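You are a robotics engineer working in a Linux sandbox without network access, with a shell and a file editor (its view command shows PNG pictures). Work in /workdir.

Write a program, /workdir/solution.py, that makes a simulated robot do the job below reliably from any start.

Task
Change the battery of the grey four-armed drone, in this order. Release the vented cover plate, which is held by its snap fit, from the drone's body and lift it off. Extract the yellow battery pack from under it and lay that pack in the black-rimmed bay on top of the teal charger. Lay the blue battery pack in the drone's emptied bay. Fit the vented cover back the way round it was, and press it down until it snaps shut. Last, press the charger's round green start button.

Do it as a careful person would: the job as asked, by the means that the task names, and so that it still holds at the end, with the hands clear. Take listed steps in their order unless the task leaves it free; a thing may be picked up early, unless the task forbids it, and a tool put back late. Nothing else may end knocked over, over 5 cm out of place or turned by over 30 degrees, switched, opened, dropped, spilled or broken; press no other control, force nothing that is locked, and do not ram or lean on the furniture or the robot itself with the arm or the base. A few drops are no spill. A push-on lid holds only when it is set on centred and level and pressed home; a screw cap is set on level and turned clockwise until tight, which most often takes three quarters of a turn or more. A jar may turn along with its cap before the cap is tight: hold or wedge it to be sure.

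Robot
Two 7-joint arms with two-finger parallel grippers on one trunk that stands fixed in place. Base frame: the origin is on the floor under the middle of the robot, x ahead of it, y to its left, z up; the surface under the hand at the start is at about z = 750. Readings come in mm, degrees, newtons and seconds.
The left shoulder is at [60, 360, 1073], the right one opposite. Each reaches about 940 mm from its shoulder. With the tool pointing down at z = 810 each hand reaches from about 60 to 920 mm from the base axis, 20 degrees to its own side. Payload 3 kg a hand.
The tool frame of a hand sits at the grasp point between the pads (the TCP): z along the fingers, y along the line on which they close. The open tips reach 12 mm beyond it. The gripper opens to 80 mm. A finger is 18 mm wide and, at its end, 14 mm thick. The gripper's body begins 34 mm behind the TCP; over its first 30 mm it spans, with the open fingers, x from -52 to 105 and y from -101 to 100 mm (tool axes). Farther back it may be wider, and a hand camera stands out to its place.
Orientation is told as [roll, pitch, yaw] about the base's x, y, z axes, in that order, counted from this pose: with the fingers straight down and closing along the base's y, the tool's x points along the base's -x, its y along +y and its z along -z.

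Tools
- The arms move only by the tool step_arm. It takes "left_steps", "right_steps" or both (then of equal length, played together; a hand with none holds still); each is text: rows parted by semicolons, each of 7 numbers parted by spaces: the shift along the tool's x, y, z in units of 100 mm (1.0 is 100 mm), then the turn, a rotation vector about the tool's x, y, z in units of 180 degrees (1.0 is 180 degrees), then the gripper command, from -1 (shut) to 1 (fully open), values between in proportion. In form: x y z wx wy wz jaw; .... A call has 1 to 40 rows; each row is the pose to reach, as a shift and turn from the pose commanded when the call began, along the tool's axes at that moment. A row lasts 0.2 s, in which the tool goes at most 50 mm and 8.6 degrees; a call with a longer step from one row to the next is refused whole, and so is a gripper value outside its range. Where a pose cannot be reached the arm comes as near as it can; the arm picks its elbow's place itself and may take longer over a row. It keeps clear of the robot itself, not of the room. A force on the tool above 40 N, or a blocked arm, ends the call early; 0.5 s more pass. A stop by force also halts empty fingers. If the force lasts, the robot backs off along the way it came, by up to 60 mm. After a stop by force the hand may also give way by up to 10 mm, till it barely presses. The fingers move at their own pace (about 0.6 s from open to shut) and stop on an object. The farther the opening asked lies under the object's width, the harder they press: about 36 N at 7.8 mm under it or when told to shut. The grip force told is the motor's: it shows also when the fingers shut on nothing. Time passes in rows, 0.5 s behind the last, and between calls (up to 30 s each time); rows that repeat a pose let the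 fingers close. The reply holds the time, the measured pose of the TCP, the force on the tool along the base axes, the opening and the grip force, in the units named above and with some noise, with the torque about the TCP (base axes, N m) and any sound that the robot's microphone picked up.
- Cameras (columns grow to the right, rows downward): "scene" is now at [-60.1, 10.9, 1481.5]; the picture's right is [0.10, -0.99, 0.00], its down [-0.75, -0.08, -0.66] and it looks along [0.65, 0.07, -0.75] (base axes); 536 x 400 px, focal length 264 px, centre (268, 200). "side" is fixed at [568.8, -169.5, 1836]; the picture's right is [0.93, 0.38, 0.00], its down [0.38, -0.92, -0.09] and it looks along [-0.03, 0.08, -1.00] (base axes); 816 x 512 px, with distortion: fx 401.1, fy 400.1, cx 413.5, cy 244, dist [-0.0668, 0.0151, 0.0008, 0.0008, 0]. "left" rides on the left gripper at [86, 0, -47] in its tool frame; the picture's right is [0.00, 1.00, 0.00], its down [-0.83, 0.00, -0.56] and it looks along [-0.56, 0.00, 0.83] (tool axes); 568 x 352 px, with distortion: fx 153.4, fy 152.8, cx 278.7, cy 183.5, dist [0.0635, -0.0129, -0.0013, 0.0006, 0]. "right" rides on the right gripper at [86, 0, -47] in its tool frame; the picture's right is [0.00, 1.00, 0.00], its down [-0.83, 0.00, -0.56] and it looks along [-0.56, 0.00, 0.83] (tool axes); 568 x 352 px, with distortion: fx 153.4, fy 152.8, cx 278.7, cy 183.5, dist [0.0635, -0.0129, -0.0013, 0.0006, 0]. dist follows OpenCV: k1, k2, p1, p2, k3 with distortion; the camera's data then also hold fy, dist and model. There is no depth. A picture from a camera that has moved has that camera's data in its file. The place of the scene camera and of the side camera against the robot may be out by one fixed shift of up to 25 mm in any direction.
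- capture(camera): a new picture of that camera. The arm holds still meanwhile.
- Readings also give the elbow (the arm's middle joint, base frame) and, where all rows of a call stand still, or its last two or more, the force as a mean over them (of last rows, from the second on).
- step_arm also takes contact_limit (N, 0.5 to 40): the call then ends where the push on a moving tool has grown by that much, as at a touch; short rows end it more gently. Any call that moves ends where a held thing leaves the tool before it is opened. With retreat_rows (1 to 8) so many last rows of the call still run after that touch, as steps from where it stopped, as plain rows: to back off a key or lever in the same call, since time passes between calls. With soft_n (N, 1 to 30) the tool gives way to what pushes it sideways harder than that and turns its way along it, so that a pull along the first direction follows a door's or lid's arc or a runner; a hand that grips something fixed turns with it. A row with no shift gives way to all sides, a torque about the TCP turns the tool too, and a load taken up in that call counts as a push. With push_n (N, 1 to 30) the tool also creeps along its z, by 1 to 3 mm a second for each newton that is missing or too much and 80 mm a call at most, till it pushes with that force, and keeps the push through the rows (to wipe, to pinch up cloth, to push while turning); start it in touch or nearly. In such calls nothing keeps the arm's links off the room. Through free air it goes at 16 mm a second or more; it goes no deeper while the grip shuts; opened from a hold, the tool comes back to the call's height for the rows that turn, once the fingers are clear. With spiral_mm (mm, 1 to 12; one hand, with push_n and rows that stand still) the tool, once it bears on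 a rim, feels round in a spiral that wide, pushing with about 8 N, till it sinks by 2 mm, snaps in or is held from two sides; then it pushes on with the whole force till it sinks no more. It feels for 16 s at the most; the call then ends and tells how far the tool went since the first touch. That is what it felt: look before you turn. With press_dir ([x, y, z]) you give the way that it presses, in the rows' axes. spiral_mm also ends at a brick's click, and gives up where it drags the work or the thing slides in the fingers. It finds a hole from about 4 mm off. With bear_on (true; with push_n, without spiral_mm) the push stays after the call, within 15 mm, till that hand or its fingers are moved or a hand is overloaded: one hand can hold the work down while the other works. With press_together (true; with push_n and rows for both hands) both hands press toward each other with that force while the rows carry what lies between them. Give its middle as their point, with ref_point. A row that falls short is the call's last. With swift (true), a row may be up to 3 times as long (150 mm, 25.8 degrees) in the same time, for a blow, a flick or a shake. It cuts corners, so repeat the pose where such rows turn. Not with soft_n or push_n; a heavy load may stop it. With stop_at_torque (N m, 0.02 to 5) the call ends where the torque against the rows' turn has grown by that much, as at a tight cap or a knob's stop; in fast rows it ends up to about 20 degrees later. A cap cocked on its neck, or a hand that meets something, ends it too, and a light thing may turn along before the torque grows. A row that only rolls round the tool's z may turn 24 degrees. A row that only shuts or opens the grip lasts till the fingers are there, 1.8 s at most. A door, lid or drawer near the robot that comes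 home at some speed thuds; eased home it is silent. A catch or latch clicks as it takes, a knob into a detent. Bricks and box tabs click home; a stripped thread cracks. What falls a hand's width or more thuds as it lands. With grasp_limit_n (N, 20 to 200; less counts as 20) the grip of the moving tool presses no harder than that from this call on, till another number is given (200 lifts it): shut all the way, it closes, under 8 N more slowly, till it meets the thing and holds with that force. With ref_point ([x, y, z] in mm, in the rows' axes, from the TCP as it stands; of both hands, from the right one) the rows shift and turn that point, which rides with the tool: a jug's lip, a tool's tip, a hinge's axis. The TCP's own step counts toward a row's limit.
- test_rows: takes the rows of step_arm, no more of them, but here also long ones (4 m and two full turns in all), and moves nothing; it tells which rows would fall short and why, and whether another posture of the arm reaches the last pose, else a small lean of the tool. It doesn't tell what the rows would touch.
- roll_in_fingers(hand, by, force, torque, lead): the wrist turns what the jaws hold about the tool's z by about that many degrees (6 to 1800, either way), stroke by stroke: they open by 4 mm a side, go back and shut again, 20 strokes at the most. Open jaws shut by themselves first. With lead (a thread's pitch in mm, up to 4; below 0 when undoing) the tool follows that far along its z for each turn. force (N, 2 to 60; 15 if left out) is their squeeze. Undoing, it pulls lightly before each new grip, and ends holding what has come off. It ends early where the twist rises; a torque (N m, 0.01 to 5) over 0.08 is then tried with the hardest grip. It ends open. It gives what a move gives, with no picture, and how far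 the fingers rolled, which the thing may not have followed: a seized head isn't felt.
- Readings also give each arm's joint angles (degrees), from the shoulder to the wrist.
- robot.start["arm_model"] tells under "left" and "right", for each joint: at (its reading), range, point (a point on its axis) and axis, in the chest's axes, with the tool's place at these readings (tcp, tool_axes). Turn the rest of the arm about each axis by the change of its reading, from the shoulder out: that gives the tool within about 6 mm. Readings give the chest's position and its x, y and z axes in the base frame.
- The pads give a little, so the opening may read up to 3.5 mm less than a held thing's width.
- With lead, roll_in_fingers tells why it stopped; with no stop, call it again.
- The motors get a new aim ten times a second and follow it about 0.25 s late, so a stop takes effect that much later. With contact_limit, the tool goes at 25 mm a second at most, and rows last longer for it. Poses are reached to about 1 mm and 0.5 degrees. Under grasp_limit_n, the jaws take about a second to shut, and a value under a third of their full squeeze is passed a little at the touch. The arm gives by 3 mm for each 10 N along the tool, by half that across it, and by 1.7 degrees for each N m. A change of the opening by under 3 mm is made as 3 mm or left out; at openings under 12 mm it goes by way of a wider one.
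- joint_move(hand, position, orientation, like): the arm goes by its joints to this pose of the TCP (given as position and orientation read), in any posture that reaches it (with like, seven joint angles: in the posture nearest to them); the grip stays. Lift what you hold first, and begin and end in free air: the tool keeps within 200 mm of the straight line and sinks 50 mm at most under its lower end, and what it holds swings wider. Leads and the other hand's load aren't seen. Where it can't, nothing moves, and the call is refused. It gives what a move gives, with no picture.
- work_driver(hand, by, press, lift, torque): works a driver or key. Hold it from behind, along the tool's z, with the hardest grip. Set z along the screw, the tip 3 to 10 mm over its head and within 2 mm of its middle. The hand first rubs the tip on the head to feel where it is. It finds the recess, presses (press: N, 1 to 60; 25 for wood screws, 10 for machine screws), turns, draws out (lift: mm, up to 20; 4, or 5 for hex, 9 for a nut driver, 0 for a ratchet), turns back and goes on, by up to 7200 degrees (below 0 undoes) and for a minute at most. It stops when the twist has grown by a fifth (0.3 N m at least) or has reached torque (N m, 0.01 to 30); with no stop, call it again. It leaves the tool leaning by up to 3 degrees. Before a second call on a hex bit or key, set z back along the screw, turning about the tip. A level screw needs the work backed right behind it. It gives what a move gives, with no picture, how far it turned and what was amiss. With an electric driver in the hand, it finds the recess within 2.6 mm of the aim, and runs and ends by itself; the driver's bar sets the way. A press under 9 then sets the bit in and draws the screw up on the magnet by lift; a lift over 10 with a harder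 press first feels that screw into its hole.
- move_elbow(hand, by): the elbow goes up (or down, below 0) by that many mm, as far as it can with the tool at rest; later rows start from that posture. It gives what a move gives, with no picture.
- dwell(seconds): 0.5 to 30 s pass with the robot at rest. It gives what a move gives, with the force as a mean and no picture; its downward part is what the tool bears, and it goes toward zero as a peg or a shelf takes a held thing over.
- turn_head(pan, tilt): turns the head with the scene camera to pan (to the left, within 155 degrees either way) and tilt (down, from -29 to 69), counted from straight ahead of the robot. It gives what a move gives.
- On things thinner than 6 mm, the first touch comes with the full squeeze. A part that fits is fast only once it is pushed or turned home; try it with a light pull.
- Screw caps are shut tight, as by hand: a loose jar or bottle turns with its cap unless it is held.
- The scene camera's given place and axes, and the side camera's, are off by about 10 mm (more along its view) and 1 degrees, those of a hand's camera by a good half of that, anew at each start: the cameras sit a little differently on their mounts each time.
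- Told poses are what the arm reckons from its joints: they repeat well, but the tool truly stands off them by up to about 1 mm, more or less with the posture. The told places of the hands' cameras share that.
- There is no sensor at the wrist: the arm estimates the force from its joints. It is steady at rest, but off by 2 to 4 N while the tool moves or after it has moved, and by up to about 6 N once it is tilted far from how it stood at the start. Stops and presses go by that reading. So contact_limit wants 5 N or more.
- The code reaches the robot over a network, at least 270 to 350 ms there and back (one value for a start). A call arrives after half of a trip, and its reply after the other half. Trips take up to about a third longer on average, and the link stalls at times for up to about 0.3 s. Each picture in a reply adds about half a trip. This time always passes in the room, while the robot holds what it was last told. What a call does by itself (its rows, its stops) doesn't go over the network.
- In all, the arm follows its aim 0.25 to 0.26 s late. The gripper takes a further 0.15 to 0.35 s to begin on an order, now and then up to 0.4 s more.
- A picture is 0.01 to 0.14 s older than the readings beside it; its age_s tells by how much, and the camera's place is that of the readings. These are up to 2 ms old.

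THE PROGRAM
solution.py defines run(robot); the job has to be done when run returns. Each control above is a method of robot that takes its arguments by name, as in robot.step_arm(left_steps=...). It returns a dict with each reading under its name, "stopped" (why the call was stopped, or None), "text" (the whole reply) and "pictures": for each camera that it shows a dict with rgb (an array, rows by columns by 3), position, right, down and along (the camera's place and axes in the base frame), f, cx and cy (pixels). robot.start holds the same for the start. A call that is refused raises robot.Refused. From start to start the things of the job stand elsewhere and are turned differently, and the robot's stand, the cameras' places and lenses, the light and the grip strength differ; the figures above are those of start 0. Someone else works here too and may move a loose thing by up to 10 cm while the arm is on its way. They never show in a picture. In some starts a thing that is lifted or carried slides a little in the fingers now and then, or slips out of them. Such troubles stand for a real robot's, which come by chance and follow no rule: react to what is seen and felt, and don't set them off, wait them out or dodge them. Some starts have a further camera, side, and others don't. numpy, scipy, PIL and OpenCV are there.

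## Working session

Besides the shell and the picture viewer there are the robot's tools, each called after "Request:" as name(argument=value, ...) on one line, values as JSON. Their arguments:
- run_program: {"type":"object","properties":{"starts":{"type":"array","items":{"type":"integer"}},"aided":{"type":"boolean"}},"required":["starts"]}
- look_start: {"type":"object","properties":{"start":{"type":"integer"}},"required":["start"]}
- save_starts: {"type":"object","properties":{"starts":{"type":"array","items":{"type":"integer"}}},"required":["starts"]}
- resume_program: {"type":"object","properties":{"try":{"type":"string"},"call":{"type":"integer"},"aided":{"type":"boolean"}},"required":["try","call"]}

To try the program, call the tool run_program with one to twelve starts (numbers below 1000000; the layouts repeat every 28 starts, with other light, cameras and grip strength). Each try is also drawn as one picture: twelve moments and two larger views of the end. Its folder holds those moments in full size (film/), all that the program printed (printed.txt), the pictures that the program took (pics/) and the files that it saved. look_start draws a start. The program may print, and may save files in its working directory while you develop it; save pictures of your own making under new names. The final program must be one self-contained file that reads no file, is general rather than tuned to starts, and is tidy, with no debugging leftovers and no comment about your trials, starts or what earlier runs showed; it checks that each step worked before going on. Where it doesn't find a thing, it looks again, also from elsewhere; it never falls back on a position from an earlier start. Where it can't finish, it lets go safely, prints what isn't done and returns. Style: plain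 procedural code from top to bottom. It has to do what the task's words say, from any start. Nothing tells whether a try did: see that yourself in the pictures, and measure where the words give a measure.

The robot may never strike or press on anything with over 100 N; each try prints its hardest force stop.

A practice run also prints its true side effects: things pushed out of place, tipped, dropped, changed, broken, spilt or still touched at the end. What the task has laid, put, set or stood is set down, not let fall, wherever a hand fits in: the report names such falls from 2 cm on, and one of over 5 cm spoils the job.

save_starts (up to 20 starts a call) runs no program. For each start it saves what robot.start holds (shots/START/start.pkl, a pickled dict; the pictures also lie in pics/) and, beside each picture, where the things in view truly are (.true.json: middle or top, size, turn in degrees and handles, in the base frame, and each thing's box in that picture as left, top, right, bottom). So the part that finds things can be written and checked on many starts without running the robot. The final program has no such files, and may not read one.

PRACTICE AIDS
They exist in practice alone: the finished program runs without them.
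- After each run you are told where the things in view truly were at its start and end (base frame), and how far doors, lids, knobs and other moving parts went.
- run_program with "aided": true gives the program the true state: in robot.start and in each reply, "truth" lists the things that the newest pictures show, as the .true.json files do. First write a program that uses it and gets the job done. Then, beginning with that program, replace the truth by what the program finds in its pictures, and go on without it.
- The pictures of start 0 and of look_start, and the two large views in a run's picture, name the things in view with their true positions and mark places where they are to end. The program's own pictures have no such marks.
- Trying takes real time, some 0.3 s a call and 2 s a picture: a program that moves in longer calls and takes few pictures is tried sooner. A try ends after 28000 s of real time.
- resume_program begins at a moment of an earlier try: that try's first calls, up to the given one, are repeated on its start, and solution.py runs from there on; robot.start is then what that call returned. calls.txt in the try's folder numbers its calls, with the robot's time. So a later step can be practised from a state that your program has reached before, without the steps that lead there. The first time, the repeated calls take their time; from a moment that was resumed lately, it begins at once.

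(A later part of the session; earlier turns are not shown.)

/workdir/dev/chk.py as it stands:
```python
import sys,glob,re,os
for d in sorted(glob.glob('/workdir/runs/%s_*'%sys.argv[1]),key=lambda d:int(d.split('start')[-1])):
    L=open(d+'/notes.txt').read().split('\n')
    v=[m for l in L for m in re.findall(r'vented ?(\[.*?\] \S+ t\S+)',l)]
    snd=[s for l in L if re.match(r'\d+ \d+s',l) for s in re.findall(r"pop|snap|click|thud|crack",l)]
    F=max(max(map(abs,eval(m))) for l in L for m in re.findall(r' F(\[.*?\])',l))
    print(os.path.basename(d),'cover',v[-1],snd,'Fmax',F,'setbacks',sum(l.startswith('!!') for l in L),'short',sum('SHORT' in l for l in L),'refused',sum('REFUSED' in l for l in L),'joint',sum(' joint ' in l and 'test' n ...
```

Request:
run_program(starts=[46,48,49,50,51,52,53,54,55,56,57,58], aided=true)

```text
start 46: the program ran to its end; ended at 271 s after 171 calls; force stops 0; side effects: none; picture: runs/040_start46/film.png
truly, at the start (base frame, mm): drone frame middle [365.0, 187.0, 780.0], turned -90.0 degrees; yellow battery pack middle [365.0, 169.0, 790.0], turned -90.0 degrees; charger bay top [812.0, -344.0, 780.0], turned -90.0 degrees; blue battery pack middle [300.0, -201.0, 760.0], turned -48.0 degrees; drone battery bay top [365.0, 169.0, 753.0], turned -102.0 degrees; charger start button middle [746.0, -420.0, 782.0], slid to -0.0 (shut 0.0, open 2.0); vented cover middle [369.0, 170.0, 796.0], turned -90.0 degrees; space key middle [565.0, 167.0, 755.0], slid to -0.0 (shut 0.0, open 1.0); right alt key middle [567.0, 98.0, 755.0], slid to -0.0 (shut 0.0, open 1.0); letter m key middle [584.0, 140.0, 756.0], slid to -0.0 (shut 0.0, open 1.0); comma key middle [584.0, 122.0, 756.0], slid to -0.0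 (shut 0.0, open 1.0); letter n key middle [583.0, 159.0, 756.0], slid to -0.0 (shut 0.0, open 1.0); dot key middle [585.0, 104.0, 756.0], slid to -0.0 (shut 0.0, open 1.0); menu key middle [568.0, 73.0, 755.0], slid to -0.0 (shut 0.0, open 1.0); letter b key middle [582.0, 177.0, 756.0], slid to -0.0 (shut 0.0, open 1.0); slash key middle [586.0, 85.0, 756.0], slid to -0.0 (shut 0.0, open 1.0)
truly, at the end (base frame, mm): drone frame middle [364.0, 186.0, 780.0], turned -89.0 degrees; yellow battery pack middle [811.0, -344.0, 790.0], turned -90.0 degrees; charger bay top [812.0, -344.0, 780.0], turned -90.0 degrees; blue battery pack middle [363.0, 169.0, 763.0], turned -102.0 degrees; drone battery bay top [364.0, 169.0, 753.0], turned -102.0 degrees; charger start button middle [746.0, -420.0, 782.0], slid to -0.0 (shut 0.0, open 2.0); brushless motor middle [498.0, -332.0, 762.0], turned -70.0 degrees; brushless motor middle [512.0, -381.0, 762.0], turned -25.0 degrees; brushless motor middle [549.0, -334.0, 762.0], turned 60.0 degrees; brushless motor middle [531.0, -426.0, 762.0], turned -170.0 degrees; orange propeller middle [505.0, -475.0, 753.0], turned -62.0 degrees; steel parts dish middle [638.0, -400.0, 771.0], turned -90.0 degrees; insulating tape middle [632.0, -225.0, 759.0], turned -90.0 degrees; red printed clip middle [430.0, 485.0, 763.0], turned -90.0 degrees; spare drone shell middle [422.0, 489.0, 765.0], turned -90.0 degrees; grey printed clip middle [414.0, 503.0, 762.0], turned -90.0 degrees
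truly, parts that move: charger start button slides from 0 (shut) to 2 (open) mm: -0 at the start, -0 to 1.6 on the way, -0 at the end; space key slides from 0 (shut) to 1 (open) mm: -0 at the start, -0 to -0 on the way, -0 at the end; right alt key slides from 0 (shut) to 1 (open) mm: -0 at the start, -0 to -0 on the way, -0 at the end; letter m key slides from 0 (shut) to 1 (open) mm: -0 at the start, -0 to -0 on the way, -0 at the end; comma key slides from 0 (shut) to 1 (open) mm: -0 at the start, -0 to -0 on the way, -0 at the end; letter n key slides from 0 (shut) to 1 (open) mm: -0 at the start, -0 to -0 on the way, -0 at the end; dot key slides from 0 (shut) to 1 (open) mm: -0 at the start, -0 to -0 on the way, -0 at the end; menu key slides from 0 (shut) to 1 (open) mm: -0 at the start, -0 to -0 on the way, -0 at the end
The battery is changed and the charger started.

start 48: the program ran to its end; ended at 267 s after 171 calls; force stops 0; side effects: none; picture: runs/040_start48/film.png
truly, at the start (base frame, mm): drone frame middle [365.0, 137.0, 780.0], turned -90.0 degrees; yellow battery pack middle [365.0, 119.0, 790.0], turned -90.0 degrees; charger bay top [812.0, -394.0, 780.0], turned -90.0 degrees; blue battery pack middle [367.0, -95.0, 760.0], turned 122.0 degrees; drone battery bay top [365.0, 119.0, 753.0], turned -102.0 degrees; charger start button middle [746.0, -470.0, 782.0], slid to -0.0 (shut 0.0, open 2.0); desktop computer middle [823.0, 37.0, 1091.0], turned -88.0 degrees; computer power button middle [785.0, -29.0, 897.0], slid to -0.0 (shut 0.0, open 2.0); lid middle [729.0, 293.0, 848.0], turned -115.0 degrees; pocket notebook middle [749.0, 259.0, 821.0], turned -88.0 degrees; monitor riser middle [803.0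, 37.0, 819.0], turned -88.0 degrees; earbud case lid middle [755.0, 10.0, 815.0], turned to -0.0 degrees (shut 0.0, open 110.0); earbud case middle [755.0, -12.0, 815.0], turned -88.0 degrees; f five key middle [657.0, 133.0, 760.0], slid to -0.0 (shut 0.0, open 1.0); f four key middle [656.0, 159.0, 760.0], slid to -0.0 (shut 0.0, open 1.0); f six key middle [658.0, 114.0, 760.0], slid to -0.0 (shut 0.0, open 1.0)
truly, at the end (base frame, mm): drone frame middle [363.0, 137.0, 780.0], turned -90.0 degrees; yellow battery pack middle [811.0, -394.0, 790.0], turned -90.0 degrees; charger bay top [812.0, -394.0, 780.0], turned -90.0 degrees; blue battery pack middle [364.0, 121.0, 763.0], turned -103.0 degrees; charger start button middle [746.0, -470.0, 782.0], slid to -0.0 (shut 0.0, open 2.0); brushless motor middle [498.0, -382.0, 762.0], turned -70.0 degrees; brushless motor middle [512.0, -431.0, 762.0], turned -25.0 degrees; brushless motor middle [549.0, -384.0, 762.0], turned 60.0 degrees; brushless motor middle [531.0, -476.0, 762.0], turned -170.0 degrees; orange propeller middle [505.0, -525.0, 753.0], turned -62.0 degrees; steel parts dish middle [638.0, -450.0, 771.0], turned -90.0 degrees; insulating tape middle [632.0, -275.0, 759.0], turned -90.0 degrees; printed socket block middle [398.0, 465.0, 767.0], turned -90.0 degrees; red printed clip middle [430.0, 435.0, 763.0], turned -90.0 degrees; spare drone shell middle [422.0, 439.0, 765.0], turned -90.0 degrees; grey printed clip middle [414.0, 453.0, 762.0], turned -90.0 degrees
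truly, parts that move: charger start button slides from 0 (shut) to 2 (open) mm: -0 at the start, -0 to 1.8 on the way, -0 at the end; computer power button slides from 0 (shut) to 2 (open) mm: -0 at the start, -0 to -0 on the way, -0 at the end; earbud case lid turns from 0 (shut) to 110 (open) degrees: -0 at the start, -0 to -0 on the way, -0 at the end; f five key slides from 0 (shut) to 1 (open) mm: -0 at the start, -0 to -0 on the way, -0 at the end; f four key slides from 0 (shut) to 1 (open) mm: -0 at the start, -0 to -0 on the way, -0 at the end; f six key slides from 0 (shut) to 1 (open) mm: -0 at the start, -0 to -0 on the way, -0 at the end; pouch flap turns from 93 (shut) to 0 (open) degrees: -0 at the start, -0 to -0 on the way, -0 at the end; space key slides from 0 (shut) to 1 (open) mm: -0 at the start, -0 to -0 on the way, -0 at the end
The battery is changed and the charger started.

start 49: the program ran to its end; ended at 291 s after 192 calls; force stops 0; side effects: none; picture: runs/040_start49/film.png
truly, at the start (base frame, mm): drone frame middle [365.0, 187.0, 780.0], turned -90.0 degrees; yellow battery pack middle [365.0, 169.0, 790.0], turned -90.0 degrees; charger bay top [812.0, -344.0, 780.0], turned -90.0 degrees; blue battery pack middle [342.0, -260.0, 760.0], turned -178.0 degrees; drone battery bay top [365.0, 169.0, 753.0], turned -102.0 degrees; charger start button middle [746.0, -420.0, 782.0], slid to -0.0 (shut 0.0, open 2.0); lid middle [728.0, 343.0, 848.0], turned -115.0 degrees; pocket notebook middle [749.0, 309.0, 821.0], turned -88.0 degrees; f four key middle [656.0, 209.0, 760.0], slid to -0.0 (shut 0.0, open 1.0); five key middle [635.0, 202.0, 759.0], slid to -0.0 (shut 0.0, open 1.0); f five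 key middle [657.0, 183.0, 760.0], slid to -0.0 (shut 0.0, open 1.0); six key middle [636.0, 184.0, 759.0], slid to -0.0 (shut 0.0, open 1.0); four key middle [634.0, 221.0, 759.0], slid to -0.0 (shut 0.0, open 1.0); f three key middle [656.0, 227.0, 760.0], slid to -0.0 (shut 0.0, open 1.0); letter t key middle [618.0, 193.0, 758.0], slid to -0.0 (shut 0.0, open 1.0); f six key middle [658.0, 165.0, 760.0], slid to -0.0 (shut 0.0, open 1.0)
truly, at the end (base frame, mm): drone frame middle [363.0, 187.0, 780.0], turned -89.0 degrees; yellow battery pack middle [813.0, -344.0, 790.0], turned -90.0 degrees; charger bay top [812.0, -344.0, 780.0], turned -90.0 degrees; blue battery pack middle [363.0, 169.0, 763.0], turned -102.0 degrees; charger start button middle [746.0, -420.0, 782.0], slid to -0.0 (shut 0.0, open 2.0); brushless motor middle [498.0, -332.0, 762.0], turned -70.0 degrees; brushless motor middle [512.0, -381.0, 762.0], turned -25.0 degrees; brushless motor middle [549.0, -334.0, 762.0], turned 60.0 degrees; brushless motor middle [531.0, -426.0, 762.0], turned -170.0 degrees; orange propeller middle [505.0, -475.0, 753.0], turned -62.0 degrees; steel parts dish middle [638.0, -400.0, 771.0], turned -90.0 degrees; insulating tape middle [632.0, -225.0, 759.0], turned -90.0 degrees; red printed clip middle [430.0, 485.0, 763.0], turned -90.0 degrees; spare drone shell middle [421.0, 490.0, 765.0], turned -90.0 degrees; printed socket block middle [398.0, 515.0, 767.0], turned -90.0 degrees; orange propeller middle [523.0, -523.0, 753.0], turned 13.0 degrees
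truly, parts that move: charger start button slides from 0 (shut) to 2 (open) mm: -0 at the start, -0 to 1.2 on the way, -0 at the end; f four key slides from 0 (shut) to 1 (open) mm: -0 at the start, -0 to -0 on the way, -0 at the end; five key slides from 0 (shut) to 1 (open) mm: -0 at the start, -0 to -0 on the way, -0 at the end; f five key slides from 0 (shut) to 1 (open) mm: -0 at the start, -0 to -0 on the way, -0 at the end; six key slides from 0 (shut) to 1 (open) mm: -0 at the start, -0 to -0 on the way, -0 at the end; four key slides from 0 (shut) to 1 (open) mm: -0 at the start, -0 to -0 on the way, -0 at the end; f three key slides from 0 (shut) to 1 (open) mm: -0 at the start, -0 to -0 on the way, -0 at the end; letter t key slides from 0 (shut) to 1 (open) mm: -0 at the start, -0 to -0 on the way, -0 at the end
The battery is changed and the charger started.

start 50: the program ran to its end; ended at 337 s after 196 calls; force stops 0; side effects: none; picture: runs/040_start50/film.png
truly, at the start (base frame, mm): drone frame middle [415.0, 187.0, 780.0], turned -90.0 degrees; yellow battery pack middle [415.0, 169.0, 790.0], turned -90.0 degrees; charger bay top [862.0, -344.0, 780.0], turned -90.0 degrees; blue battery pack middle [394.0, -300.0, 760.0], turned -46.0 degrees; charger start button middle [796.0, -420.0, 782.0], slid to -0.0 (shut 0.0, open 2.0); letter n key middle [633.0, 159.0, 756.0], slid to -0.0 (shut 0.0, open 1.0); space key middle [615.0, 167.0, 755.0], slid to -0.0 (shut 0.0, open 1.0); letter b key middle [632.0, 177.0, 756.0], slid to -0.0 (shut 0.0, open 1.0); letter m key middle [634.0, 140.0, 756.0], slid to -0.0 (shut 0.0, open 1.0); letter h key middle [651.0, 169.0, 757.0], slid to -0.0 (shut 0.0, open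 1.0); letter j key middle [651.0, 150.0, 757.0], slid to -0.0 (shut 0.0, open 1.0); letter v key middle [632.0, 196.0, 756.0], slid to -0.0 (shut 0.0, open 1.0); letter g key middle [650.0, 187.0, 757.0], slid to -0.0 (shut 0.0, open 1.0); letter k key middle [652.0, 132.0, 757.0], slid to -0.0 (shut 0.0, open 1.0); comma key middle [634.0, 122.0, 756.0], slid to -0.0 (shut 0.0, open 1.0); letter u key middle [669.0, 156.0, 758.0], slid to -0.0 (shut 0.0, open 1.0)
truly, at the end (base frame, mm): drone frame middle [414.0, 186.0, 780.0], turned -90.0 degrees; yellow battery pack middle [863.0, -346.0, 790.0], turned -90.0 degrees; charger bay top [862.0, -344.0, 780.0], turned -90.0 degrees; blue battery pack middle [414.0, 168.0, 763.0], turned -102.0 degrees; charger start button middle [796.0, -420.0, 782.0], slid to -0.0 (shut 0.0, open 2.0); brushless motor middle [548.0, -332.0, 762.0], turned -70.0 degrees; brushless motor middle [562.0, -381.0, 762.0], turned -25.0 degrees; brushless motor middle [599.0, -334.0, 762.0], turned 60.0 degrees; brushless motor middle [581.0, -426.0, 762.0], turned -170.0 degrees; orange propeller middle [555.0, -475.0, 753.0], turned -62.0 degrees; steel parts dish middle [688.0, -400.0, 771.0], turned -90.0 degrees; insulating tape middle [682.0, -225.0, 759.0], turned -90.0 degrees; printed socket block middle [448.0, 515.0, 767.0], turned -90.0 degrees; spare drone shell middle [472.0, 489.0, 765.0], turned -90.0 degrees; grey printed clip middle [464.0, 503.0, 762.0], turned -90.0 degrees; orange propeller middle [573.0, -523.0, 753.0], turned 13.0 degrees
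truly, parts that move: charger start button slides from 0 (shut) to 2 (open) mm: -0 at the start, -0 to 1.3 on the way, -0 at the end; letter n key slides from 0 (shut) to 1 (open) mm: -0 at the start, -0 to -0 on the way, -0 at the end; space key slides from 0 (shut) to 1 (open) mm: -0 at the start, -0 to -0 on the way, -0 at the end; letter b key slides from 0 (shut) to 1 (open) mm: -0 at the start, -0 to -0 on the way, -0 at the end; letter m key slides from 0 (shut) to 1 (open) mm: -0 at the start, -0 to -0 on the way, -0 at the end; letter h key slides from 0 (shut) to 1 (open) mm: -0 at the start, -0 to -0 on the way, -0 at the end; letter j key slides from 0 (shut) to 1 (open) mm: -0 at the start, -0 to -0 on the way, -0 at the end; letter v key slides from 0 (shut) to 1 (open) mm: -0 at the start, -0 to -0 on the way, -0 at the end
Trying to snap the cover back on: the cover slipped out of the fingers.
The battery is changed and the charger started.

start 51: the program ran to its end; ended at 294 s after 193 calls; force stops 0; side effects: none; picture: runs/040_start51/film.png
truly, at the start (base frame, mm): drone frame middle [415.0, 137.0, 780.0], turned -90.0 degrees; yellow battery pack middle [415.0, 119.0, 790.0], turned -90.0 degrees; charger bay top [862.0, -394.0, 780.0], turned -90.0 degrees; blue battery pack middle [354.0, -370.0, 760.0], turned 125.0 degrees; drone battery bay top [415.0, 119.0, 753.0], turned -102.0 degrees; charger start button middle [796.0, -470.0, 782.0], slid to -0.0 (shut 0.0, open 2.0); desktop computer middle [873.0, 38.0, 1091.0], turned -88.0 degrees; brushless motor middle [548.0, -382.0, 762.0], turned -70.0 degrees; space key middle [615.0, 117.0, 755.0], slid to -0.0 (shut 0.0, open 1.0); letter b key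 middle [632.0, 127.0, 756.0], slid to -0.0 (shut 0.0, open 1.0); letter v key middle [632.0, 146.0, 756.0], slid to -0.0 (shut 0.0, open 1.0); letter n key middle [633.0, 109.0, 756.0], slid to -0.0 (shut 0.0, open 1.0); letter c key middle [631.0, 164.0, 756.0], slid to -0.0 (shut 0.0, open 1.0); letter g key middle [650.0, 137.0, 757.0], slid to -0.0 (shut 0.0, open 1.0); letter h key middle [651.0, 119.0, 757.0], slid to -0.0 (shut 0.0, open 1.0); letter m key middle [634.0, 91.0, 756.0], slid to -0.0 (shut 0.0, open 1.0)
truly, at the end (base frame, mm): drone frame middle [413.0, 137.0, 780.0], turned -89.0 degrees; yellow battery pack middle [862.0, -394.0, 790.0], turned -90.0 degrees; charger bay top [862.0, -394.0, 780.0], turned -90.0 degrees; blue battery pack middle [413.0, 120.0, 763.0], turned -101.0 degrees; charger start button middle [796.0, -470.0, 782.0], slid to -0.0 (shut 0.0, open 2.0); brushless motor middle [548.0, -382.0, 762.0], turned -70.0 degrees; brushless motor middle [562.0, -431.0, 762.0], turned -25.0 degrees; brushless motor middle [599.0, -384.0, 762.0], turned 60.0 degrees; brushless motor middle [581.0, -476.0, 762.0], turned -170.0 degrees; orange propeller middle [555.0, -525.0, 753.0], turned -62.0 degrees; steel parts dish middle [688.0, -450.0, 771.0], turned -90.0 degrees; insulating tape middle [682.0, -275.0, 759.0], turned -90.0 degrees; printed socket block middle [448.0, 465.0, 767.0], turned -90.0 degrees; red printed clip middle [480.0, 435.0, 763.0], turned -90.0 degrees; spare drone shell middle [471.0, 440.0, 765.0], turned -90.0 degrees; orange propeller middle [573.0, -573.0, 753.0], turned 13.0 degrees
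truly, parts that move: charger start button slides from 0 (shut) to 2 (open) mm: -0 at the start, -0 to 1.4 on the way, -0 at the end; space key slides from 0 (shut) to 1 (open) mm: -0 at the start, -0 to -0 on the way, -0 at the end; letter b key slides from 0 (shut) to 1 (open) mm: -0 at the start, -0 to -0 on the way, -0 at the end; letter v key slides from 0 (shut) to 1 (open) mm: -0 at the start, -0 to -0 on the way, -0 at the end; letter n key slides from 0 (shut) to 1 (open) mm: -0 at the start, -0 to -0 on the way, -0 at the end; letter c key slides from 0 (shut) to 1 (open) mm: -0 at the start, -0 to -0 on the way, -0 at the end; letter g key slides from 0 (shut) to 1 (open) mm: -0 at the start, -0 to -0 on the way, -0 at the end; letter h key slides from 0 (shut) to 1 (open) mm: -0 at the start, -0 to -0 on the way, -0 at the end
The battery is changed and the charger started.

start 52: the program ran to its end; ended at 242 s after 162 calls; force stops 0; side effects: none; picture: runs/040_start52/film.png
truly, at the start (base frame, mm): drone frame middle [365.0, 187.0, 780.0], turned -90.0 degrees; yellow battery pack middle [365.0, 169.0, 790.0], turned -90.0 degrees; charger bay top [812.0, -344.0, 780.0], turned -90.0 degrees; blue battery pack middle [408.0, -126.0, 760.0], turned -99.0 degrees; drone battery bay top [365.0, 169.0, 753.0], turned -102.0 degrees; charger start button middle [746.0, -420.0, 782.0], slid to -0.0 (shut 0.0, open 2.0); alcohol spray trigger middle [754.0, -515.0, 930.0], turned to -0.0 degrees (shut 0.0, open 20.0); right alt key middle [567.0, 98.0, 755.0], slid to -0.0 (shut 0.0, open 1.0); dot key middle [585.0, 104.0, 756.0], slid to -0.0 (shut 0.0, open 1.0); menu key middle [568.0, 73.0, 755.0], slid to -0.0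 (shut 0.0, open 1.0); comma key middle [584.0, 122.0, 756.0], slid to -0.0 (shut 0.0, open 1.0); slash key middle [586.0, 85.0, 756.0], slid to -0.0 (shut 0.0, open 1.0); letter m key middle [584.0, 140.0, 756.0], slid to -0.0 (shut 0.0, open 1.0); letter l key middle [603.0, 113.0, 757.0], slid to -0.0 (shut 0.0, open 1.0); semicolon key middle [603.0, 95.0, 757.0], slid to -0.0 (shut 0.0, open 1.0); steel parts dish middle [638.0, -400.0, 771.0], turned -90.0 degrees
truly, at the end (base frame, mm): drone frame middle [364.0, 186.0, 780.0], turned -90.0 degrees; yellow battery pack middle [811.0, -344.0, 790.0], turned -90.0 degrees; charger bay top [812.0, -344.0, 780.0], turned -90.0 degrees; blue battery pack middle [364.0, 169.0, 763.0], turned -102.0 degrees; charger start button middle [746.0, -420.0, 782.0], slid to -0.0 (shut 0.0, open 2.0); brushless motor middle [498.0, -332.0, 762.0], turned -70.0 degrees; brushless motor middle [512.0, -381.0, 762.0], turned -25.0 degrees; brushless motor middle [549.0, -334.0, 762.0], turned 60.0 degrees; brushless motor middle [531.0, -426.0, 762.0], turned -170.0 degrees; orange propeller middle [505.0, -475.0, 753.0], turned -62.0 degrees; steel parts dish middle [638.0, -400.0, 771.0], turned -90.0 degrees; insulating tape middle [632.0, -225.0, 759.0], turned -90.0 degrees; red printed clip middle [430.0, 485.0, 763.0], turned -90.0 degrees; spare drone shell middle [422.0, 489.0, 765.0], turned -90.0 degrees; grey printed clip middle [414.0, 503.0, 762.0], turned -90.0 degrees; printed socket block middle [398.0, 515.0, 767.0], turned -90.0 degrees
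truly, parts that move: charger start button slides from 0 (shut) to 2 (open) mm: -0 at the start, -0 to 1.4 on the way, -0 at the end; alcohol spray trigger turns from 0 (shut) to 20 (open) degrees: -0 at the start, -0 to -0 on the way, -0 at the end; right alt key slides from 0 (shut) to 1 (open) mm: -0 at the start, -0 to -0 on the way, -0 at the end; dot key slides from 0 (shut) to 1 (open) mm: -0 at the start, -0 to -0 on the way, -0 at the end; menu key slides from 0 (shut) to 1 (open) mm: -0 at the start, -0 to -0 on the way, -0 at the end; comma key slides from 0 (shut) to 1 (open) mm: -0 at the start, -0 to -0 on the way, -0 at the end; slash key slides from 0 (shut) to 1 (open) mm: -0 at the start, -0 to -0 on the way, -0 at the end; letter m key slides from 0 (shut) to 1 (open) mm: -0 at the start, -0 to -0 on the way, -0 at the end
The battery is changed and the charger started.

start 53: the program ran to its end; ended at 256 s after 166 calls; force stops 0; side effects: none; picture: runs/040_start53/film.png
truly, at the start (base frame, mm): drone frame middle [365.0, 187.0, 780.0], turned -90.0 degrees; yellow battery pack middle [365.0, 169.0, 790.0], turned -90.0 degrees; charger bay top [812.0, -344.0, 780.0], turned -90.0 degrees; blue battery pack middle [446.0, -208.0, 760.0], turned -126.0 degrees; drone battery bay top [365.0, 169.0, 753.0], turned -102.0 degrees; charger start button middle [746.0, -420.0, 782.0], slid to -0.0 (shut 0.0, open 2.0); computer power button middle [785.0, 21.0, 897.0], slid to -0.0 (shut 0.0, open 2.0); desktop computer middle [823.0, 87.0, 1091.0], turned -88.0 degrees; earbud case lid middle [755.0, 60.0, 815.0], turned to -0.0 degrees (shut 0.0, open 110.0); monitor riser middle [803.0, 87.0, 819.0], turned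 -88.0 degrees; earbud case middle [755.0, 38.0, 815.0], turned -88.0 degrees; f eight key middle [659.0, 128.0, 760.0], slid to -0.0 (shut 0.0, open 1.0); f seven key middle [659.0, 146.0, 760.0], slid to -0.0 (shut 0.0, open 1.0); f nine key middle [660.0, 102.0, 760.0], slid to -0.0 (shut 0.0, open 1.0); f six key middle [658.0, 164.0, 760.0], slid to -0.0 (shut 0.0, open 1.0); nine key middle [638.0, 129.0, 759.0], slid to -0.0 (shut 0.0, open 1.0)
truly, at the end (base frame, mm): drone frame middle [365.0, 187.0, 780.0], turned -90.0 degrees; yellow battery pack middle [811.0, -343.0, 790.0], turned -90.0 degrees; charger bay top [812.0, -344.0, 780.0], turned -90.0 degrees; blue battery pack middle [364.0, 169.0, 763.0], turned -103.0 degrees; charger start button middle [746.0, -420.0, 782.0], slid to -0.0 (shut 0.0, open 2.0); brushless motor middle [498.0, -332.0, 762.0], turned -70.0 degrees; brushless motor middle [512.0, -381.0, 762.0], turned -25.0 degrees; brushless motor middle [549.0, -334.0, 762.0], turned 60.0 degrees; brushless motor middle [531.0, -426.0, 762.0], turned -170.0 degrees; orange propeller middle [505.0, -475.0, 753.0], turned -62.0 degrees; steel parts dish middle [638.0, -400.0, 771.0], turned -90.0 degrees; insulating tape middle [632.0, -225.0, 759.0], turned -90.0 degrees; red printed clip middle [430.0, 485.0, 763.0], turned -90.0 degrees; spare drone shell middle [422.0, 489.0, 765.0], turned -90.0 degrees; grey printed clip middle [414.0, 503.0, 762.0], turned -90.0 degrees; printed socket block middle [398.0, 515.0, 767.0], turned -90.0 degrees
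truly, parts that move: charger start button slides from 0 (shut) to 2 (open) mm: -0 at the start, -0 to 1.7 on the way, -0 at the end; computer power button slides from 0 (shut) to 2 (open) mm: -0 at the start, -0 to -0 on the way, -0 at the end; earbud case lid turns from 0 (shut) to 110 (open) degrees: -0 at the start, -0 to -0 on the way, -0 at the end; f eight key slides from 0 (shut) to 1 (open) mm: -0 at the start, -0 to -0 on the way, -0 at the end; f seven key slides from 0 (shut) to 1 (open) mm: -0 at the start, -0 to -0 on the way, -0 at the end; f nine key slides from 0 (shut) to 1 (open) mm: -0 at the start, -0 to -0 on the way, -0 at the end; f six key slides from 0 (shut) to 1 (open) mm: -0 at the start, -0 to -0 on the way, -0 at the end; nine key slides from 0 (shut) to 1 (open) mm: -0 at the start, -0 to -0 on the way, -0 at the end
The battery is changed and the charger started.

start 54: the program ran to its end; ended at 251 s after 161 calls; force stops 0; side effects: none; picture: runs/040_start54/film.png
truly, at the start (base frame, mm): drone frame middle [415.0, 187.0, 780.0], turned -90.0 degrees; yellow battery pack middle [415.0, 169.0, 790.0], turned -90.0 degrees; charger bay top [862.0, -344.0, 780.0], turned -90.0 degrees; blue battery pack middle [381.0, -210.0, 760.0], turned 68.0 degrees; charger start button middle [796.0, -420.0, 782.0], slid to -0.0 (shut 0.0, open 2.0); desktop computer middle [873.0, 87.0, 1091.0], turned -88.0 degrees; computer power button middle [835.0, 21.0, 897.0], slid to -0.0 (shut 0.0, open 2.0); brushless motor middle [562.0, -381.0, 762.0], turned -25.0 degrees; brushless motor middle [548.0, -332.0, 762.0], turned -70.0 degrees; brushless motor middle [599.0, -334.0, 762.0], turned 60.0 degrees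; brushless motor middle [581.0, -426.0, 762.0], turned -170.0 degrees; steel parts dish middle [688.0, -400.0, 771.0], turned -90.0 degrees; orange propeller middle [555.0, -475.0, 753.0], turned -62.0 degrees; earbud case lid middle [805.0, 60.0, 815.0], turned to -0.0 degrees (shut 0.0, open 110.0); alcohol spray trigger middle [804.0, -515.0, 930.0], turned to -0.0 degrees (shut 0.0, open 20.0); earbud case middle [805.0, 38.0, 815.0], turned -88.0 degrees
truly, at the end (base frame, mm): drone frame middle [414.0, 187.0, 780.0], turned -89.0 degrees; yellow battery pack middle [861.0, -345.0, 790.0], turned -90.0 degrees; charger bay top [862.0, -344.0, 780.0], turned -90.0 degrees; blue battery pack middle [413.0, 171.0, 763.0], turned -102.0 degrees; charger start button middle [796.0, -420.0, 782.0], slid to -0.0 (shut 0.0, open 2.0); brushless motor middle [548.0, -332.0, 762.0], turned -70.0 degrees; brushless motor middle [562.0, -381.0, 762.0], turned -25.0 degrees; brushless motor middle [599.0, -334.0, 762.0], turned 60.0 degrees; brushless motor middle [581.0, -426.0, 762.0], turned -170.0 degrees; orange propeller middle [555.0, -475.0, 753.0], turned -62.0 degrees; steel parts dish middle [688.0, -400.0, 771.0], turned -90.0 degrees; insulating tape middle [682.0, -225.0, 759.0], turned -90.0 degrees; printed socket block middle [448.0, 515.0, 767.0], turned -90.0 degrees; spare drone shell middle [472.0, 489.0, 765.0], turned -90.0 degrees; red printed clip middle [480.0, 485.0, 763.0], turned -90.0 degrees; grey printed clip middle [464.0, 503.0, 762.0], turned -90.0 degrees
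truly, parts that move: charger start button slides from 0 (shut) to 2 (open) mm: -0 at the start, -0 to 1.7 on the way, -0 at the end; computer power button slides from 0 (shut) to 2 (open) mm: -0 at the start, -0 to -0 on the way, -0 at the end; earbud case lid turns from 0 (shut) to 110 (open) degrees: -0 at the start, -0 to -0 on the way, -0 at the end; alcohol spray trigger turns from 0 (shut) to 20 (open) degrees: -0 at the start, -0 to -0 on the way, -0 at the end; space key slides from 0 (shut) to 1 (open) mm: -0 at the start, -0 to -0 on the way, -0 at the end; left alt key slides from 0 (shut) to 1 (open) mm: -0 at the start, -0 to -0 on the way, -0 at the end; letter b key slides from 0 (shut) to 1 (open) mm: -0 at the start, -0 to -0 on the way, -0 at the end; letter v key slides from 0 (shut) to 1 (open) mm: -0 at the start, -0 to -0 on the way, -0 at the end
The battery is changed and the charger started.

start 55: the program ran to its end; ended at 265 s after 179 calls; force stops 0; side effects: none; picture: runs/040_start55/film.png
truly, at the start (base frame, mm): drone frame middle [365.0, 187.0, 780.0], turned -90.0 degrees; yellow battery pack middle [365.0, 169.0, 790.0], turned -90.0 degrees; charger bay top [812.0, -344.0, 780.0], turned -90.0 degrees; blue battery pack middle [450.0, -182.0, 760.0], turned 70.0 degrees; drone battery bay top [365.0, 169.0, 753.0], turned -102.0 degrees; charger start button middle [746.0, -420.0, 782.0], slid to -0.0 (shut 0.0, open 2.0); lid middle [729.0, 343.0, 848.0], turned -115.0 degrees; pocket notebook middle [749.0, 309.0, 821.0], turned -88.0 degrees; four key middle [635.0, 221.0, 759.0], slid to -0.0 (shut 0.0, open 1.0); five key middle [635.0, 202.0, 759.0], slid to -0.0 (shut 0.0, open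 1.0); letter r key middle [617.0, 211.0, 758.0], slid to -0.0 (shut 0.0, open 1.0); letter e key middle [616.0, 229.0, 758.0], slid to -0.0 (shut 0.0, open 1.0); three key middle [634.0, 239.0, 759.0], slid to -0.0 (shut 0.0, open 1.0); f three key middle [656.0, 227.0, 760.0], slid to -0.0 (shut 0.0, open 1.0); f four key middle [656.0, 209.0, 760.0], slid to -0.0 (shut 0.0, open 1.0); letter t key middle [618.0, 192.0, 758.0], slid to -0.0 (shut 0.0, open 1.0)
truly, at the end (base frame, mm): drone frame middle [365.0, 187.0, 780.0], turned -90.0 degrees; yellow battery pack middle [812.0, -344.0, 790.0], turned -90.0 degrees; charger bay top [812.0, -344.0, 780.0], turned -90.0 degrees; blue battery pack middle [364.0, 172.0, 763.0], turned -102.0 degrees; charger start button middle [746.0, -420.0, 782.0], slid to -0.0 (shut 0.0, open 2.0); brushless motor middle [498.0, -332.0, 762.0], turned -70.0 degrees; brushless motor middle [512.0, -381.0, 762.0], turned -25.0 degrees; brushless motor middle [549.0, -334.0, 762.0], turned 60.0 degrees; brushless motor middle [531.0, -426.0, 762.0], turned -170.0 degrees; orange propeller middle [505.0, -475.0, 753.0], turned -62.0 degrees; steel parts dish middle [638.0, -400.0, 771.0], turned -90.0 degrees; insulating tape middle [632.0, -225.0, 759.0], turned -90.0 degrees; red printed clip middle [430.0, 485.0, 763.0], turned -90.0 degrees; spare drone shell middle [422.0, 489.0, 765.0], turned -90.0 degrees; grey printed clip middle [414.0, 503.0, 762.0], turned -90.0 degrees; printed socket block middle [398.0, 515.0, 767.0], turned -90.0 degrees
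truly, parts that move: charger start button slides from 0 (shut) to 2 (open) mm: -0 at the start, -0 to 1.3 on the way, -0 at the end; four key slides from 0 (shut) to 1 (open) mm: -0 at the start, -0 to -0 on the way, -0 at the end; five key slides from 0 (shut) to 1 (open) mm: -0 at the start, -0 to -0 on the way, -0 at the end; letter r key slides from 0 (shut) to 1 (open) mm: -0 at the start, -0 to -0 on the way, -0 at the end; letter e key slides from 0 (shut) to 1 (open) mm: -0 at the start, -0 to -0 on the way, -0 at the end; three key slides from 0 (shut) to 1 (open) mm: -0 at the start, -0 to -0 on the way, -0 at the end; f three key slides from 0 (shut) to 1 (open) mm: -0 at the start, -0 to -0 on the way, -0 at the end; f four key slides from 0 (shut) to 1 (open) mm: -0 at the start, -0 to -0 on the way, -0 at the end
The battery is changed and the charger started.

start 56: the program ran to its end; ended at 255 s after 163 calls; force stops 0; side effects: none; picture: runs/040_start56/film.png
truly, at the start (base frame, mm): drone frame middle [415.0, 187.0, 780.0], turned -90.0 degrees; yellow battery pack middle [415.0, 169.0, 790.0], turned -90.0 degrees; charger bay top [862.0, -344.0, 780.0], turned -90.0 degrees; blue battery pack middle [359.0, -134.0, 760.0], turned 113.0 degrees; drone battery bay top [415.0, 169.0, 753.0], turned -102.0 degrees; charger start button middle [796.0, -420.0, 782.0], slid to -0.0 (shut 0.0, open 2.0); alcohol spray trigger middle [804.0, -515.0, 930.0], turned to -0.0 degrees (shut 0.0, open 20.0); brushless motor middle [562.0, -381.0, 762.0], turned -25.0 degrees; brushless motor middle [599.0, -334.0, 762.0], turned 60.0 degrees; brushless motor middle [581.0, -426.0, 762.0], turned -170.0 degrees; brushless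 motor middle [548.0, -332.0, 762.0], turned -70.0 degrees; vented cover middle [419.0, 170.0, 796.0], turned -90.0 degrees; steel parts dish middle [688.0, -400.0, 771.0], turned -90.0 degrees; orange propeller middle [555.0, -475.0, 753.0], turned -62.0 degrees; usb stick middle [643.0, -505.0, 754.0], turned -75.0 degrees; pen pot middle [720.0, -522.0, 799.0], turned -90.0 degrees
truly, at the end (base frame, mm): drone frame middle [412.0, 187.0, 780.0], turned -89.0 degrees; yellow battery pack middle [861.0, -343.0, 790.0], turned -91.0 degrees; charger bay top [862.0, -344.0, 780.0], turned -90.0 degrees; blue battery pack middle [413.0, 170.0, 763.0], turned -102.0 degrees; charger start button middle [796.0, -420.0, 782.0], slid to -0.0 (shut 0.0, open 2.0); brushless motor middle [548.0, -332.0, 762.0], turned -70.0 degrees; brushless motor middle [562.0, -381.0, 762.0], turned -25.0 degrees; brushless motor middle [599.0, -334.0, 762.0], turned 60.0 degrees; brushless motor middle [581.0, -426.0, 762.0], turned -170.0 degrees; orange propeller middle [555.0, -475.0, 753.0], turned -62.0 degrees; steel parts dish middle [688.0, -400.0, 771.0], turned -90.0 degrees; insulating tape middle [682.0, -225.0, 759.0], turned -90.0 degrees; printed socket block middle [448.0, 515.0, 767.0], turned -90.0 degrees; spare drone shell middle [472.0, 489.0, 765.0], turned -90.0 degrees; orange propeller middle [573.0, -523.0, 753.0], turned 13.0 degrees; usb stick middle [643.0, -505.0, 754.0], turned -75.0 degrees
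truly, parts that move: charger start button slides from 0 (shut) to 2 (open) mm: -0 at the start, -0 to 1.5 on the way, -0 at the end; alcohol spray trigger turns from 0 (shut) to 20 (open) degrees: -0 at the start, -0 to -0 on the way, -0 at the end; space key slides from 0 (shut) to 1 (open) mm: -0 at the start, -0 to -0 on the way, -0 at the end; left alt key slides from 0 (shut) to 1 (open) mm: -0 at the start, -0 to -0 on the way, -0 at the end; letter b key slides from 0 (shut) to 1 (open) mm: -0 at the start, -0 to -0 on the way, -0 at the end; function key slides from 0 (shut) to 1 (open) mm: -0 at the start, -0 to -0 on the way, -0 at the end; letter v key slides from 0 (shut) to 1 (open) mm: -0 at the start, -0 to -0 on the way, -0 at the end; letter n key slides from 0 (shut) to 1 (open) mm: -0 at the start, -0 to -0 on the way, -0 at the end
The battery is changed and the charger started.

start 57: the program ran to its end; ended at 239 s after 165 calls; force stops 0; side effects: none; picture: runs/040_start57/film.png
truly, at the start (base frame, mm): drone frame middle [415.0, 187.0, 780.0], turned -90.0 degrees; yellow battery pack middle [415.0, 169.0, 790.0], turned -90.0 degrees; charger bay top [862.0, -344.0, 780.0], turned -90.0 degrees; blue battery pack middle [413.0, -232.0, 760.0], turned -125.0 degrees; drone battery bay top [415.0, 169.0, 753.0], turned -102.0 degrees; charger start button middle [796.0, -420.0, 782.0], slid to -0.0 (shut 0.0, open 2.0); left alt key middle [612.0, 236.0, 755.0], slid to -0.0 (shut 0.0, open 1.0); letter c key middle [631.0, 214.0, 756.0], slid to -0.0 (shut 0.0, open 1.0); letter v key middle [632.0, 196.0, 756.0], slid to -0.0 (shut 0.0, open 1.0); letter x key middle [630.0, 233.0, 756.0], slid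 to -0.0 (shut 0.0, open 1.0); space key middle [615.0, 167.0, 755.0], slid to -0.0 (shut 0.0, open 1.0); function key middle [611.0, 262.0, 755.0], slid to -0.0 (shut 0.0, open 1.0); letter b key middle [632.0, 177.0, 756.0], slid to -0.0 (shut 0.0, open 1.0); letter z key middle [630.0, 251.0, 756.0], slid to -0.0 (shut 0.0, open 1.0); letter f key middle [649.0, 206.0, 757.0], slid to -0.0 (shut 0.0, open 1.0); letter d key middle [648.0, 224.0, 757.0], slid to -0.0 (shut 0.0, open 1.0)
truly, at the end (base frame, mm): drone frame middle [415.0, 186.0, 780.0], turned -90.0 degrees; yellow battery pack middle [862.0, -345.0, 790.0], turned -90.0 degrees; charger bay top [862.0, -344.0, 780.0], turned -90.0 degrees; blue battery pack middle [417.0, 168.0, 763.0], turned -102.0 degrees; drone battery bay top [415.0, 168.0, 753.0], turned -102.0 degrees; charger start button middle [796.0, -420.0, 782.0], slid to -0.0 (shut 0.0, open 2.0); brushless motor middle [548.0, -332.0, 762.0], turned -70.0 degrees; brushless motor middle [562.0, -381.0, 762.0], turned -25.0 degrees; brushless motor middle [599.0, -334.0, 762.0], turned 60.0 degrees; brushless motor middle [581.0, -426.0, 762.0], turned -170.0 degrees; orange propeller middle [555.0, -475.0, 753.0], turned -62.0 degrees; steel parts dish middle [688.0, -400.0, 771.0], turned -90.0 degrees; insulating tape middle [682.0, -225.0, 759.0], turned -90.0 degrees; printed socket block middle [448.0, 515.0, 767.0], turned -90.0 degrees; spare drone shell middle [472.0, 489.0, 765.0], turned -90.0 degrees; red printed clip middle [480.0, 485.0, 763.0], turned -90.0 degrees
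truly, parts that move: charger start button slides from 0 (shut) to 2 (open) mm: -0 at the start, -0 to 1.4 on the way, -0 at the end; left alt key slides from 0 (shut) to 1 (open) mm: -0 at the start, -0 to -0 on the way, -0 at the end; letter c key slides from 0 (shut) to 1 (open) mm: -0 at the start, -0 to -0 on the way, -0 at the end; letter v key slides from 0 (shut) to 1 (open) mm: -0 at the start, -0 to -0 on the way, -0 at the end; letter x key slides from 0 (shut) to 1 (open) mm: -0 at the start, -0 to -0 on the way, -0 at the end; space key slides from 0 (shut) to 1 (open) mm: -0 at the start, -0 to -0 on the way, -0 at the end; function key slides from 0 (shut) to 1 (open) mm: -0 at the start, -0 to -0 on the way, -0 at the end; letter b key slides from 0 (shut) to 1 (open) mm: -0 at the start, -0 to -0 on the way, -0 at the end
The battery is changed and the charger started.

start 58: the program ran to its end; ended at 258 s after 169 calls; force stops 0; side effects: none; picture: runs/040_start58/film.png
truly, at the start (base frame, mm): drone frame middle [365.0, 137.0, 780.0], turned -90.0 degrees; yellow battery pack middle [365.0, 119.0, 790.0], turned -90.0 degrees; charger bay top [812.0, -394.0, 780.0], turned -90.0 degrees; blue battery pack middle [435.0, -47.0, 760.0], turned -41.0 degrees; drone battery bay top [365.0, 119.0, 753.0], turned -102.0 degrees; charger start button middle [746.0, -470.0, 782.0], slid to -0.0 (shut 0.0, open 2.0); vented cover middle [369.0, 120.0, 796.0], turned -90.0 degrees; right alt key middle [567.0, 48.0, 755.0], slid to -0.0 (shut 0.0, open 1.0); space key middle [565.0, 117.0, 755.0], slid to -0.0 (shut 0.0, open 1.0); menu key middle [568.0, 23.0, 755.0], slid to -0.0 (shut 0.0, open 1.0); comma key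 middle [584.0, 72.0, 756.0], slid to -0.0 (shut 0.0, open 1.0); dot key middle [585.0, 54.0, 756.0], slid to -0.0 (shut 0.0, open 1.0); letter m key middle [584.0, 90.0, 756.0], slid to -0.0 (shut 0.0, open 1.0); slash key middle [586.0, 35.0, 756.0], slid to -0.0 (shut 0.0, open 1.0); letter n key middle [583.0, 109.0, 756.0], slid to -0.0 (shut 0.0, open 1.0); right control key middle [569.0, -2.0, 755.0], slid to -0.0 (shut 0.0, open 1.0)
truly, at the end (base frame, mm): drone frame middle [365.0, 136.0, 780.0], turned -90.0 degrees; yellow battery pack middle [811.0, -394.0, 790.0], turned -90.0 degrees; charger bay top [812.0, -394.0, 780.0], turned -90.0 degrees; blue battery pack middle [364.0, 118.0, 763.0], turned -102.0 degrees; charger start button middle [746.0, -470.0, 782.0], slid to -0.0 (shut 0.0, open 2.0); brushless motor middle [498.0, -382.0, 762.0], turned -70.0 degrees; brushless motor middle [512.0, -431.0, 762.0], turned -25.0 degrees; brushless motor middle [549.0, -384.0, 762.0], turned 60.0 degrees; brushless motor middle [531.0, -476.0, 762.0], turned -170.0 degrees; orange propeller middle [505.0, -525.0, 753.0], turned -62.0 degrees; steel parts dish middle [638.0, -450.0, 771.0], turned -90.0 degrees; insulating tape middle [632.0, -275.0, 759.0], turned -90.0 degrees; printed socket block middle [398.0, 465.0, 767.0], turned -90.0 degrees; red printed clip middle [430.0, 435.0, 763.0], turned -90.0 degrees; spare drone shell middle [422.0, 439.0, 765.0], turned -90.0 degrees; small screwdriver middle [366.0, 476.0, 754.0], turned -103.0 degrees
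truly, parts that move: charger start button slides from 0 (shut) to 2 (open) mm: -0 at the start, -0 to 1.4 on the way, -0 at the end; right alt key slides from 0 (shut) to 1 (open) mm: -0 at the start, -0 to -0 on the way, -0 at the end; space key slides from 0 (shut) to 1 (open) mm: -0 at the start, -0 to -0 on the way, -0 at the end; menu key slides from 0 (shut) to 1 (open) mm: -0 at the start, -0 to -0 on the way, -0 at the end; comma key slides from 0 (shut) to 1 (open) mm: -0 at the start, -0 to -0 on the way, -0 at the end; dot key slides from 0 (shut) to 1 (open) mm: -0 at the start, -0 to -0 on the way, -0 at the end; letter m key slides from 0 (shut) to 1 (open) mm: -0 at the start, -0 to -0 on the way, -0 at the end; slash key slides from 0 (shut) to 1 (open) mm: -0 at the start, -0 to -0 on the way, -0 at the end
The battery is changed and the charger started.
```

```bash
cd /workdir; python3 dev/chk.py 040; python3 dev/c.py 040 50 "== snap" 70 | cut -c1-140
```

```text
040_start46 cover [369, 170, 797] -89 t0 ['pop', 'snap', 'click'] Fmax 2.3 setbacks 0 short 0 refused 0 joint 3
040_start48 cover [368, 120, 797] -90 t0 ['pop', 'snap', 'pop', 'snap', 'click'] Fmax 8.5 setbacks 0 short 0 refused 0 joint 2
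040_start49 cover [368, 171, 797] -89 t0 ['pop', 'snap', 'click'] Fmax 5.1 setbacks 0 short 0 refused 0 joint 3
040_start50 cover [419, 169, 797] -90 t0 ['pop', 'snap', 'click'] Fmax 3.7 setbacks 1 short 0 refused 0 joint 1
040_start51 cover [418, 120, 797] -89 t0 ['pop', 'snap', 'click'] Fmax 6.1 setbacks 0 short 0 refused 0 joint 3
040_start52 cover [369, 170, 797] -90 t0 ['pop', 'snap', 'click'] Fmax 3.4 setbacks 0 short 0 refused 0 joint 1
040_start53 cover [370, 170, 797] -90 t0 ['pop', 'snap', 'click'] Fmax 3.9 setbacks 0 short 0 refused 0 joint 1
040_start54 cover [419, 170, 797] -89 t0 ['pop', 'snap', 'click'] Fmax 6.9 setbacks 0 short 0 refused 0 joint 1
040_start55 cover [369, 171, 797] -90 t0 ['pop', 'snap', 'click'] Fmax 6.5 setbacks 0 short 0 refused 0 joint 2
040_start56 cover [418, 171, 797] -89 t0 ['pop', 'snap', 'click'] Fmax 4.6 setbacks 0 short 0 refused 0 joint 2
040_start57 cover [420, 169, 797] -90 t0 ['pop', 'snap', 'click'] Fmax 4.4 setbacks 0 short 0 refused 0 joint 1
040_start58 cover [369, 120, 797] -90 t0 ['pop', 'snap', 'click'] Fmax 3.7 setbacks 0 short 0 refused 0 joint 1
== snap the cover back on @116
117 L 421 366 806.6|-0 -0 -100  o69.2  
119 right #24 y[863,-346,790] -90 t0 b[414,168,763] -102 t0 d[415,169,753] -102 t v[433,395,803] -90 t0
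 (drone) -> 1.86 [ 414. 168.3 803.1 -0.2 -0. -101.8] 0.5s
121 R 484 -153 872.1|-0 -0 100  o33.4  
122 L 421 282 809.3|-0 -0 -100  o69.2  
123 L 419 247 810.4|-0 -0 -100  o69.2  
124 L 417 211 810.7|-0 0 -100  o65.7  
125 L 418 211 832.2|-0 0 -100  o65.7  
126 L 414 176 832.5|-0 0 -100  o65.7  
127 L 407 141 832.4|-0 0 -100  o65.7  
128 left #25 v[417,172,825] -92 t7
 cover_in_hand() -> [-29.7 -0.7 0.8 6.8 0.4 -3.4] 2.2s
129 L 412 140 814.5|-7 -0 -98  o41.4  held thing left the tool; t
130 L 412 140 814.9|-7 -0 -98  o0.0  
!! the cover slipped out of the fingers
== snap the cover back on @130
131 L 411 140 815.0|-7 -0 -98  o80.2  
132 L 411 140 831.5|-7 -0 -98  o80.2  
134 L 414 178 832.1|-0 -0 -100  o80.2  
135 left #26 v[401,183,796] -100 t2
 (cover) -> 0.93 [ 372.8 145.5 800.8 -1.5 1.5 -111. ] 23.9s
137 L 323 150 842.2|0 0 -110  o80.2  
138 left #27
 (cover) -> 1.34 [ 396.5 182.5 804.6 -2.3 0.3 -112.3] 3.2s
140 L 348 187 846.8|0 -0 -111  o80.2  
141 left #28
 (cover) -> 1.39 [ 396.9 182.8 804.6 -2.2 0.6 -112. ] 0.6s
142 L 384 157 824.5|-2 1 -111  o80.2  
143 L 386 158 824.1|-2 0 -111  o80.2  
144 L 384 157 810.4|-2 0 -111  o80.2  
145 L 384 157 810.4|-2 1 -111  o59.3  
146 L 384 157 833.5|-2 1 -111  o59.3  
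147 L 415 175 834.8|0 0 -100 F2,-4,1 o59.3  
148 L 417 210 833.1|0 0 -100  o59.3  
149 L 420 245 834.3|0 0 -100  o59.3  
150 L 420 281 820.2|-0 0 -100  o59.3  
151 L 421 365 818.4|1 -0 -100  o59.3  
153 R 420 192 844.9|0 0 78  o33.4  
154 right #29 v[432,393,804] -90 t0
 (drone) -> 1.88 [ 414.1 168.3 803. -0.2 -0. -101.8] 0.6s
156 R 483 -150 873.4|-0 -0 100  o33.4  
157 L 421 281 820.8|0 0 -100  o58.9  
158 L 419 246 821.5|0 -0 -100 F1,-4,1 o58.9  
159 L 418 210 822.2|0 0 -100  o58.9  
160 L 414 176 822.0|0 0 -100  o58.9  
161 L 407 140 821.5|0 -0 -100  o58.9  
162 left #30 v[419,169,807] -90 t1
 cover_in_hand() -> [-28.6 2. -6.1 -1.1 -0.1 -2.1] 1.6s
163 L 408 140 814.6|1 -0 -100  o57.0  force on the tool changed b
164 L 408 140 814.6|1 -0 -100  o79.8  
165 L 408 141 832.4|1 -0 -100  o79.8  
167 L 413 176 835.8|0 0 -100  o79.8  
168 left #31 d[414,169,753] -102 t v[419,169,797] -90 t0
 (cover) -> 1.41 [ 415. 168.2 805.4 -0.2 0.1 -102.4] 0.4s
169 L 413 176 835.7|0 0 -100  o0.0  
170 L 415 168 825.0|0 0 -103  o0.0  
171 L 416 169 826.3|0 -0 -102  o0.0  
172 L 416 168 817.3|0 -0 -102  o0.0  snap force on the tool chang
173 L 415 169 832.3|0 -0 -102  o0.0  
175 L 421 429 1001.0|0 0 0  o0.0  
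== press the start button @175
176 R 483 -152 873.0|-0 -0 100  o0.0  
177 test right : row 25, 26 (row 25: joint 2, 7 at its end (1 is at the shoulder); short by 2.0 mm and 14.0 degrees; another posture of the 
179 R joint 521 -326 899.7|-0 0 -88  o0.0  
181 R 795 -363 858.8|-0 -0 -88  o0.0  
182 right #32
 (charger) -> 1.60 [ 860.6 -342.8 779.7 -0.1 -0.1 -90.1] 0.3s
183 R 795 -419 815.8|0 -0 -88  o0.0  
184 R 794 -419 800.2|0 0 -88  o0.0  
```

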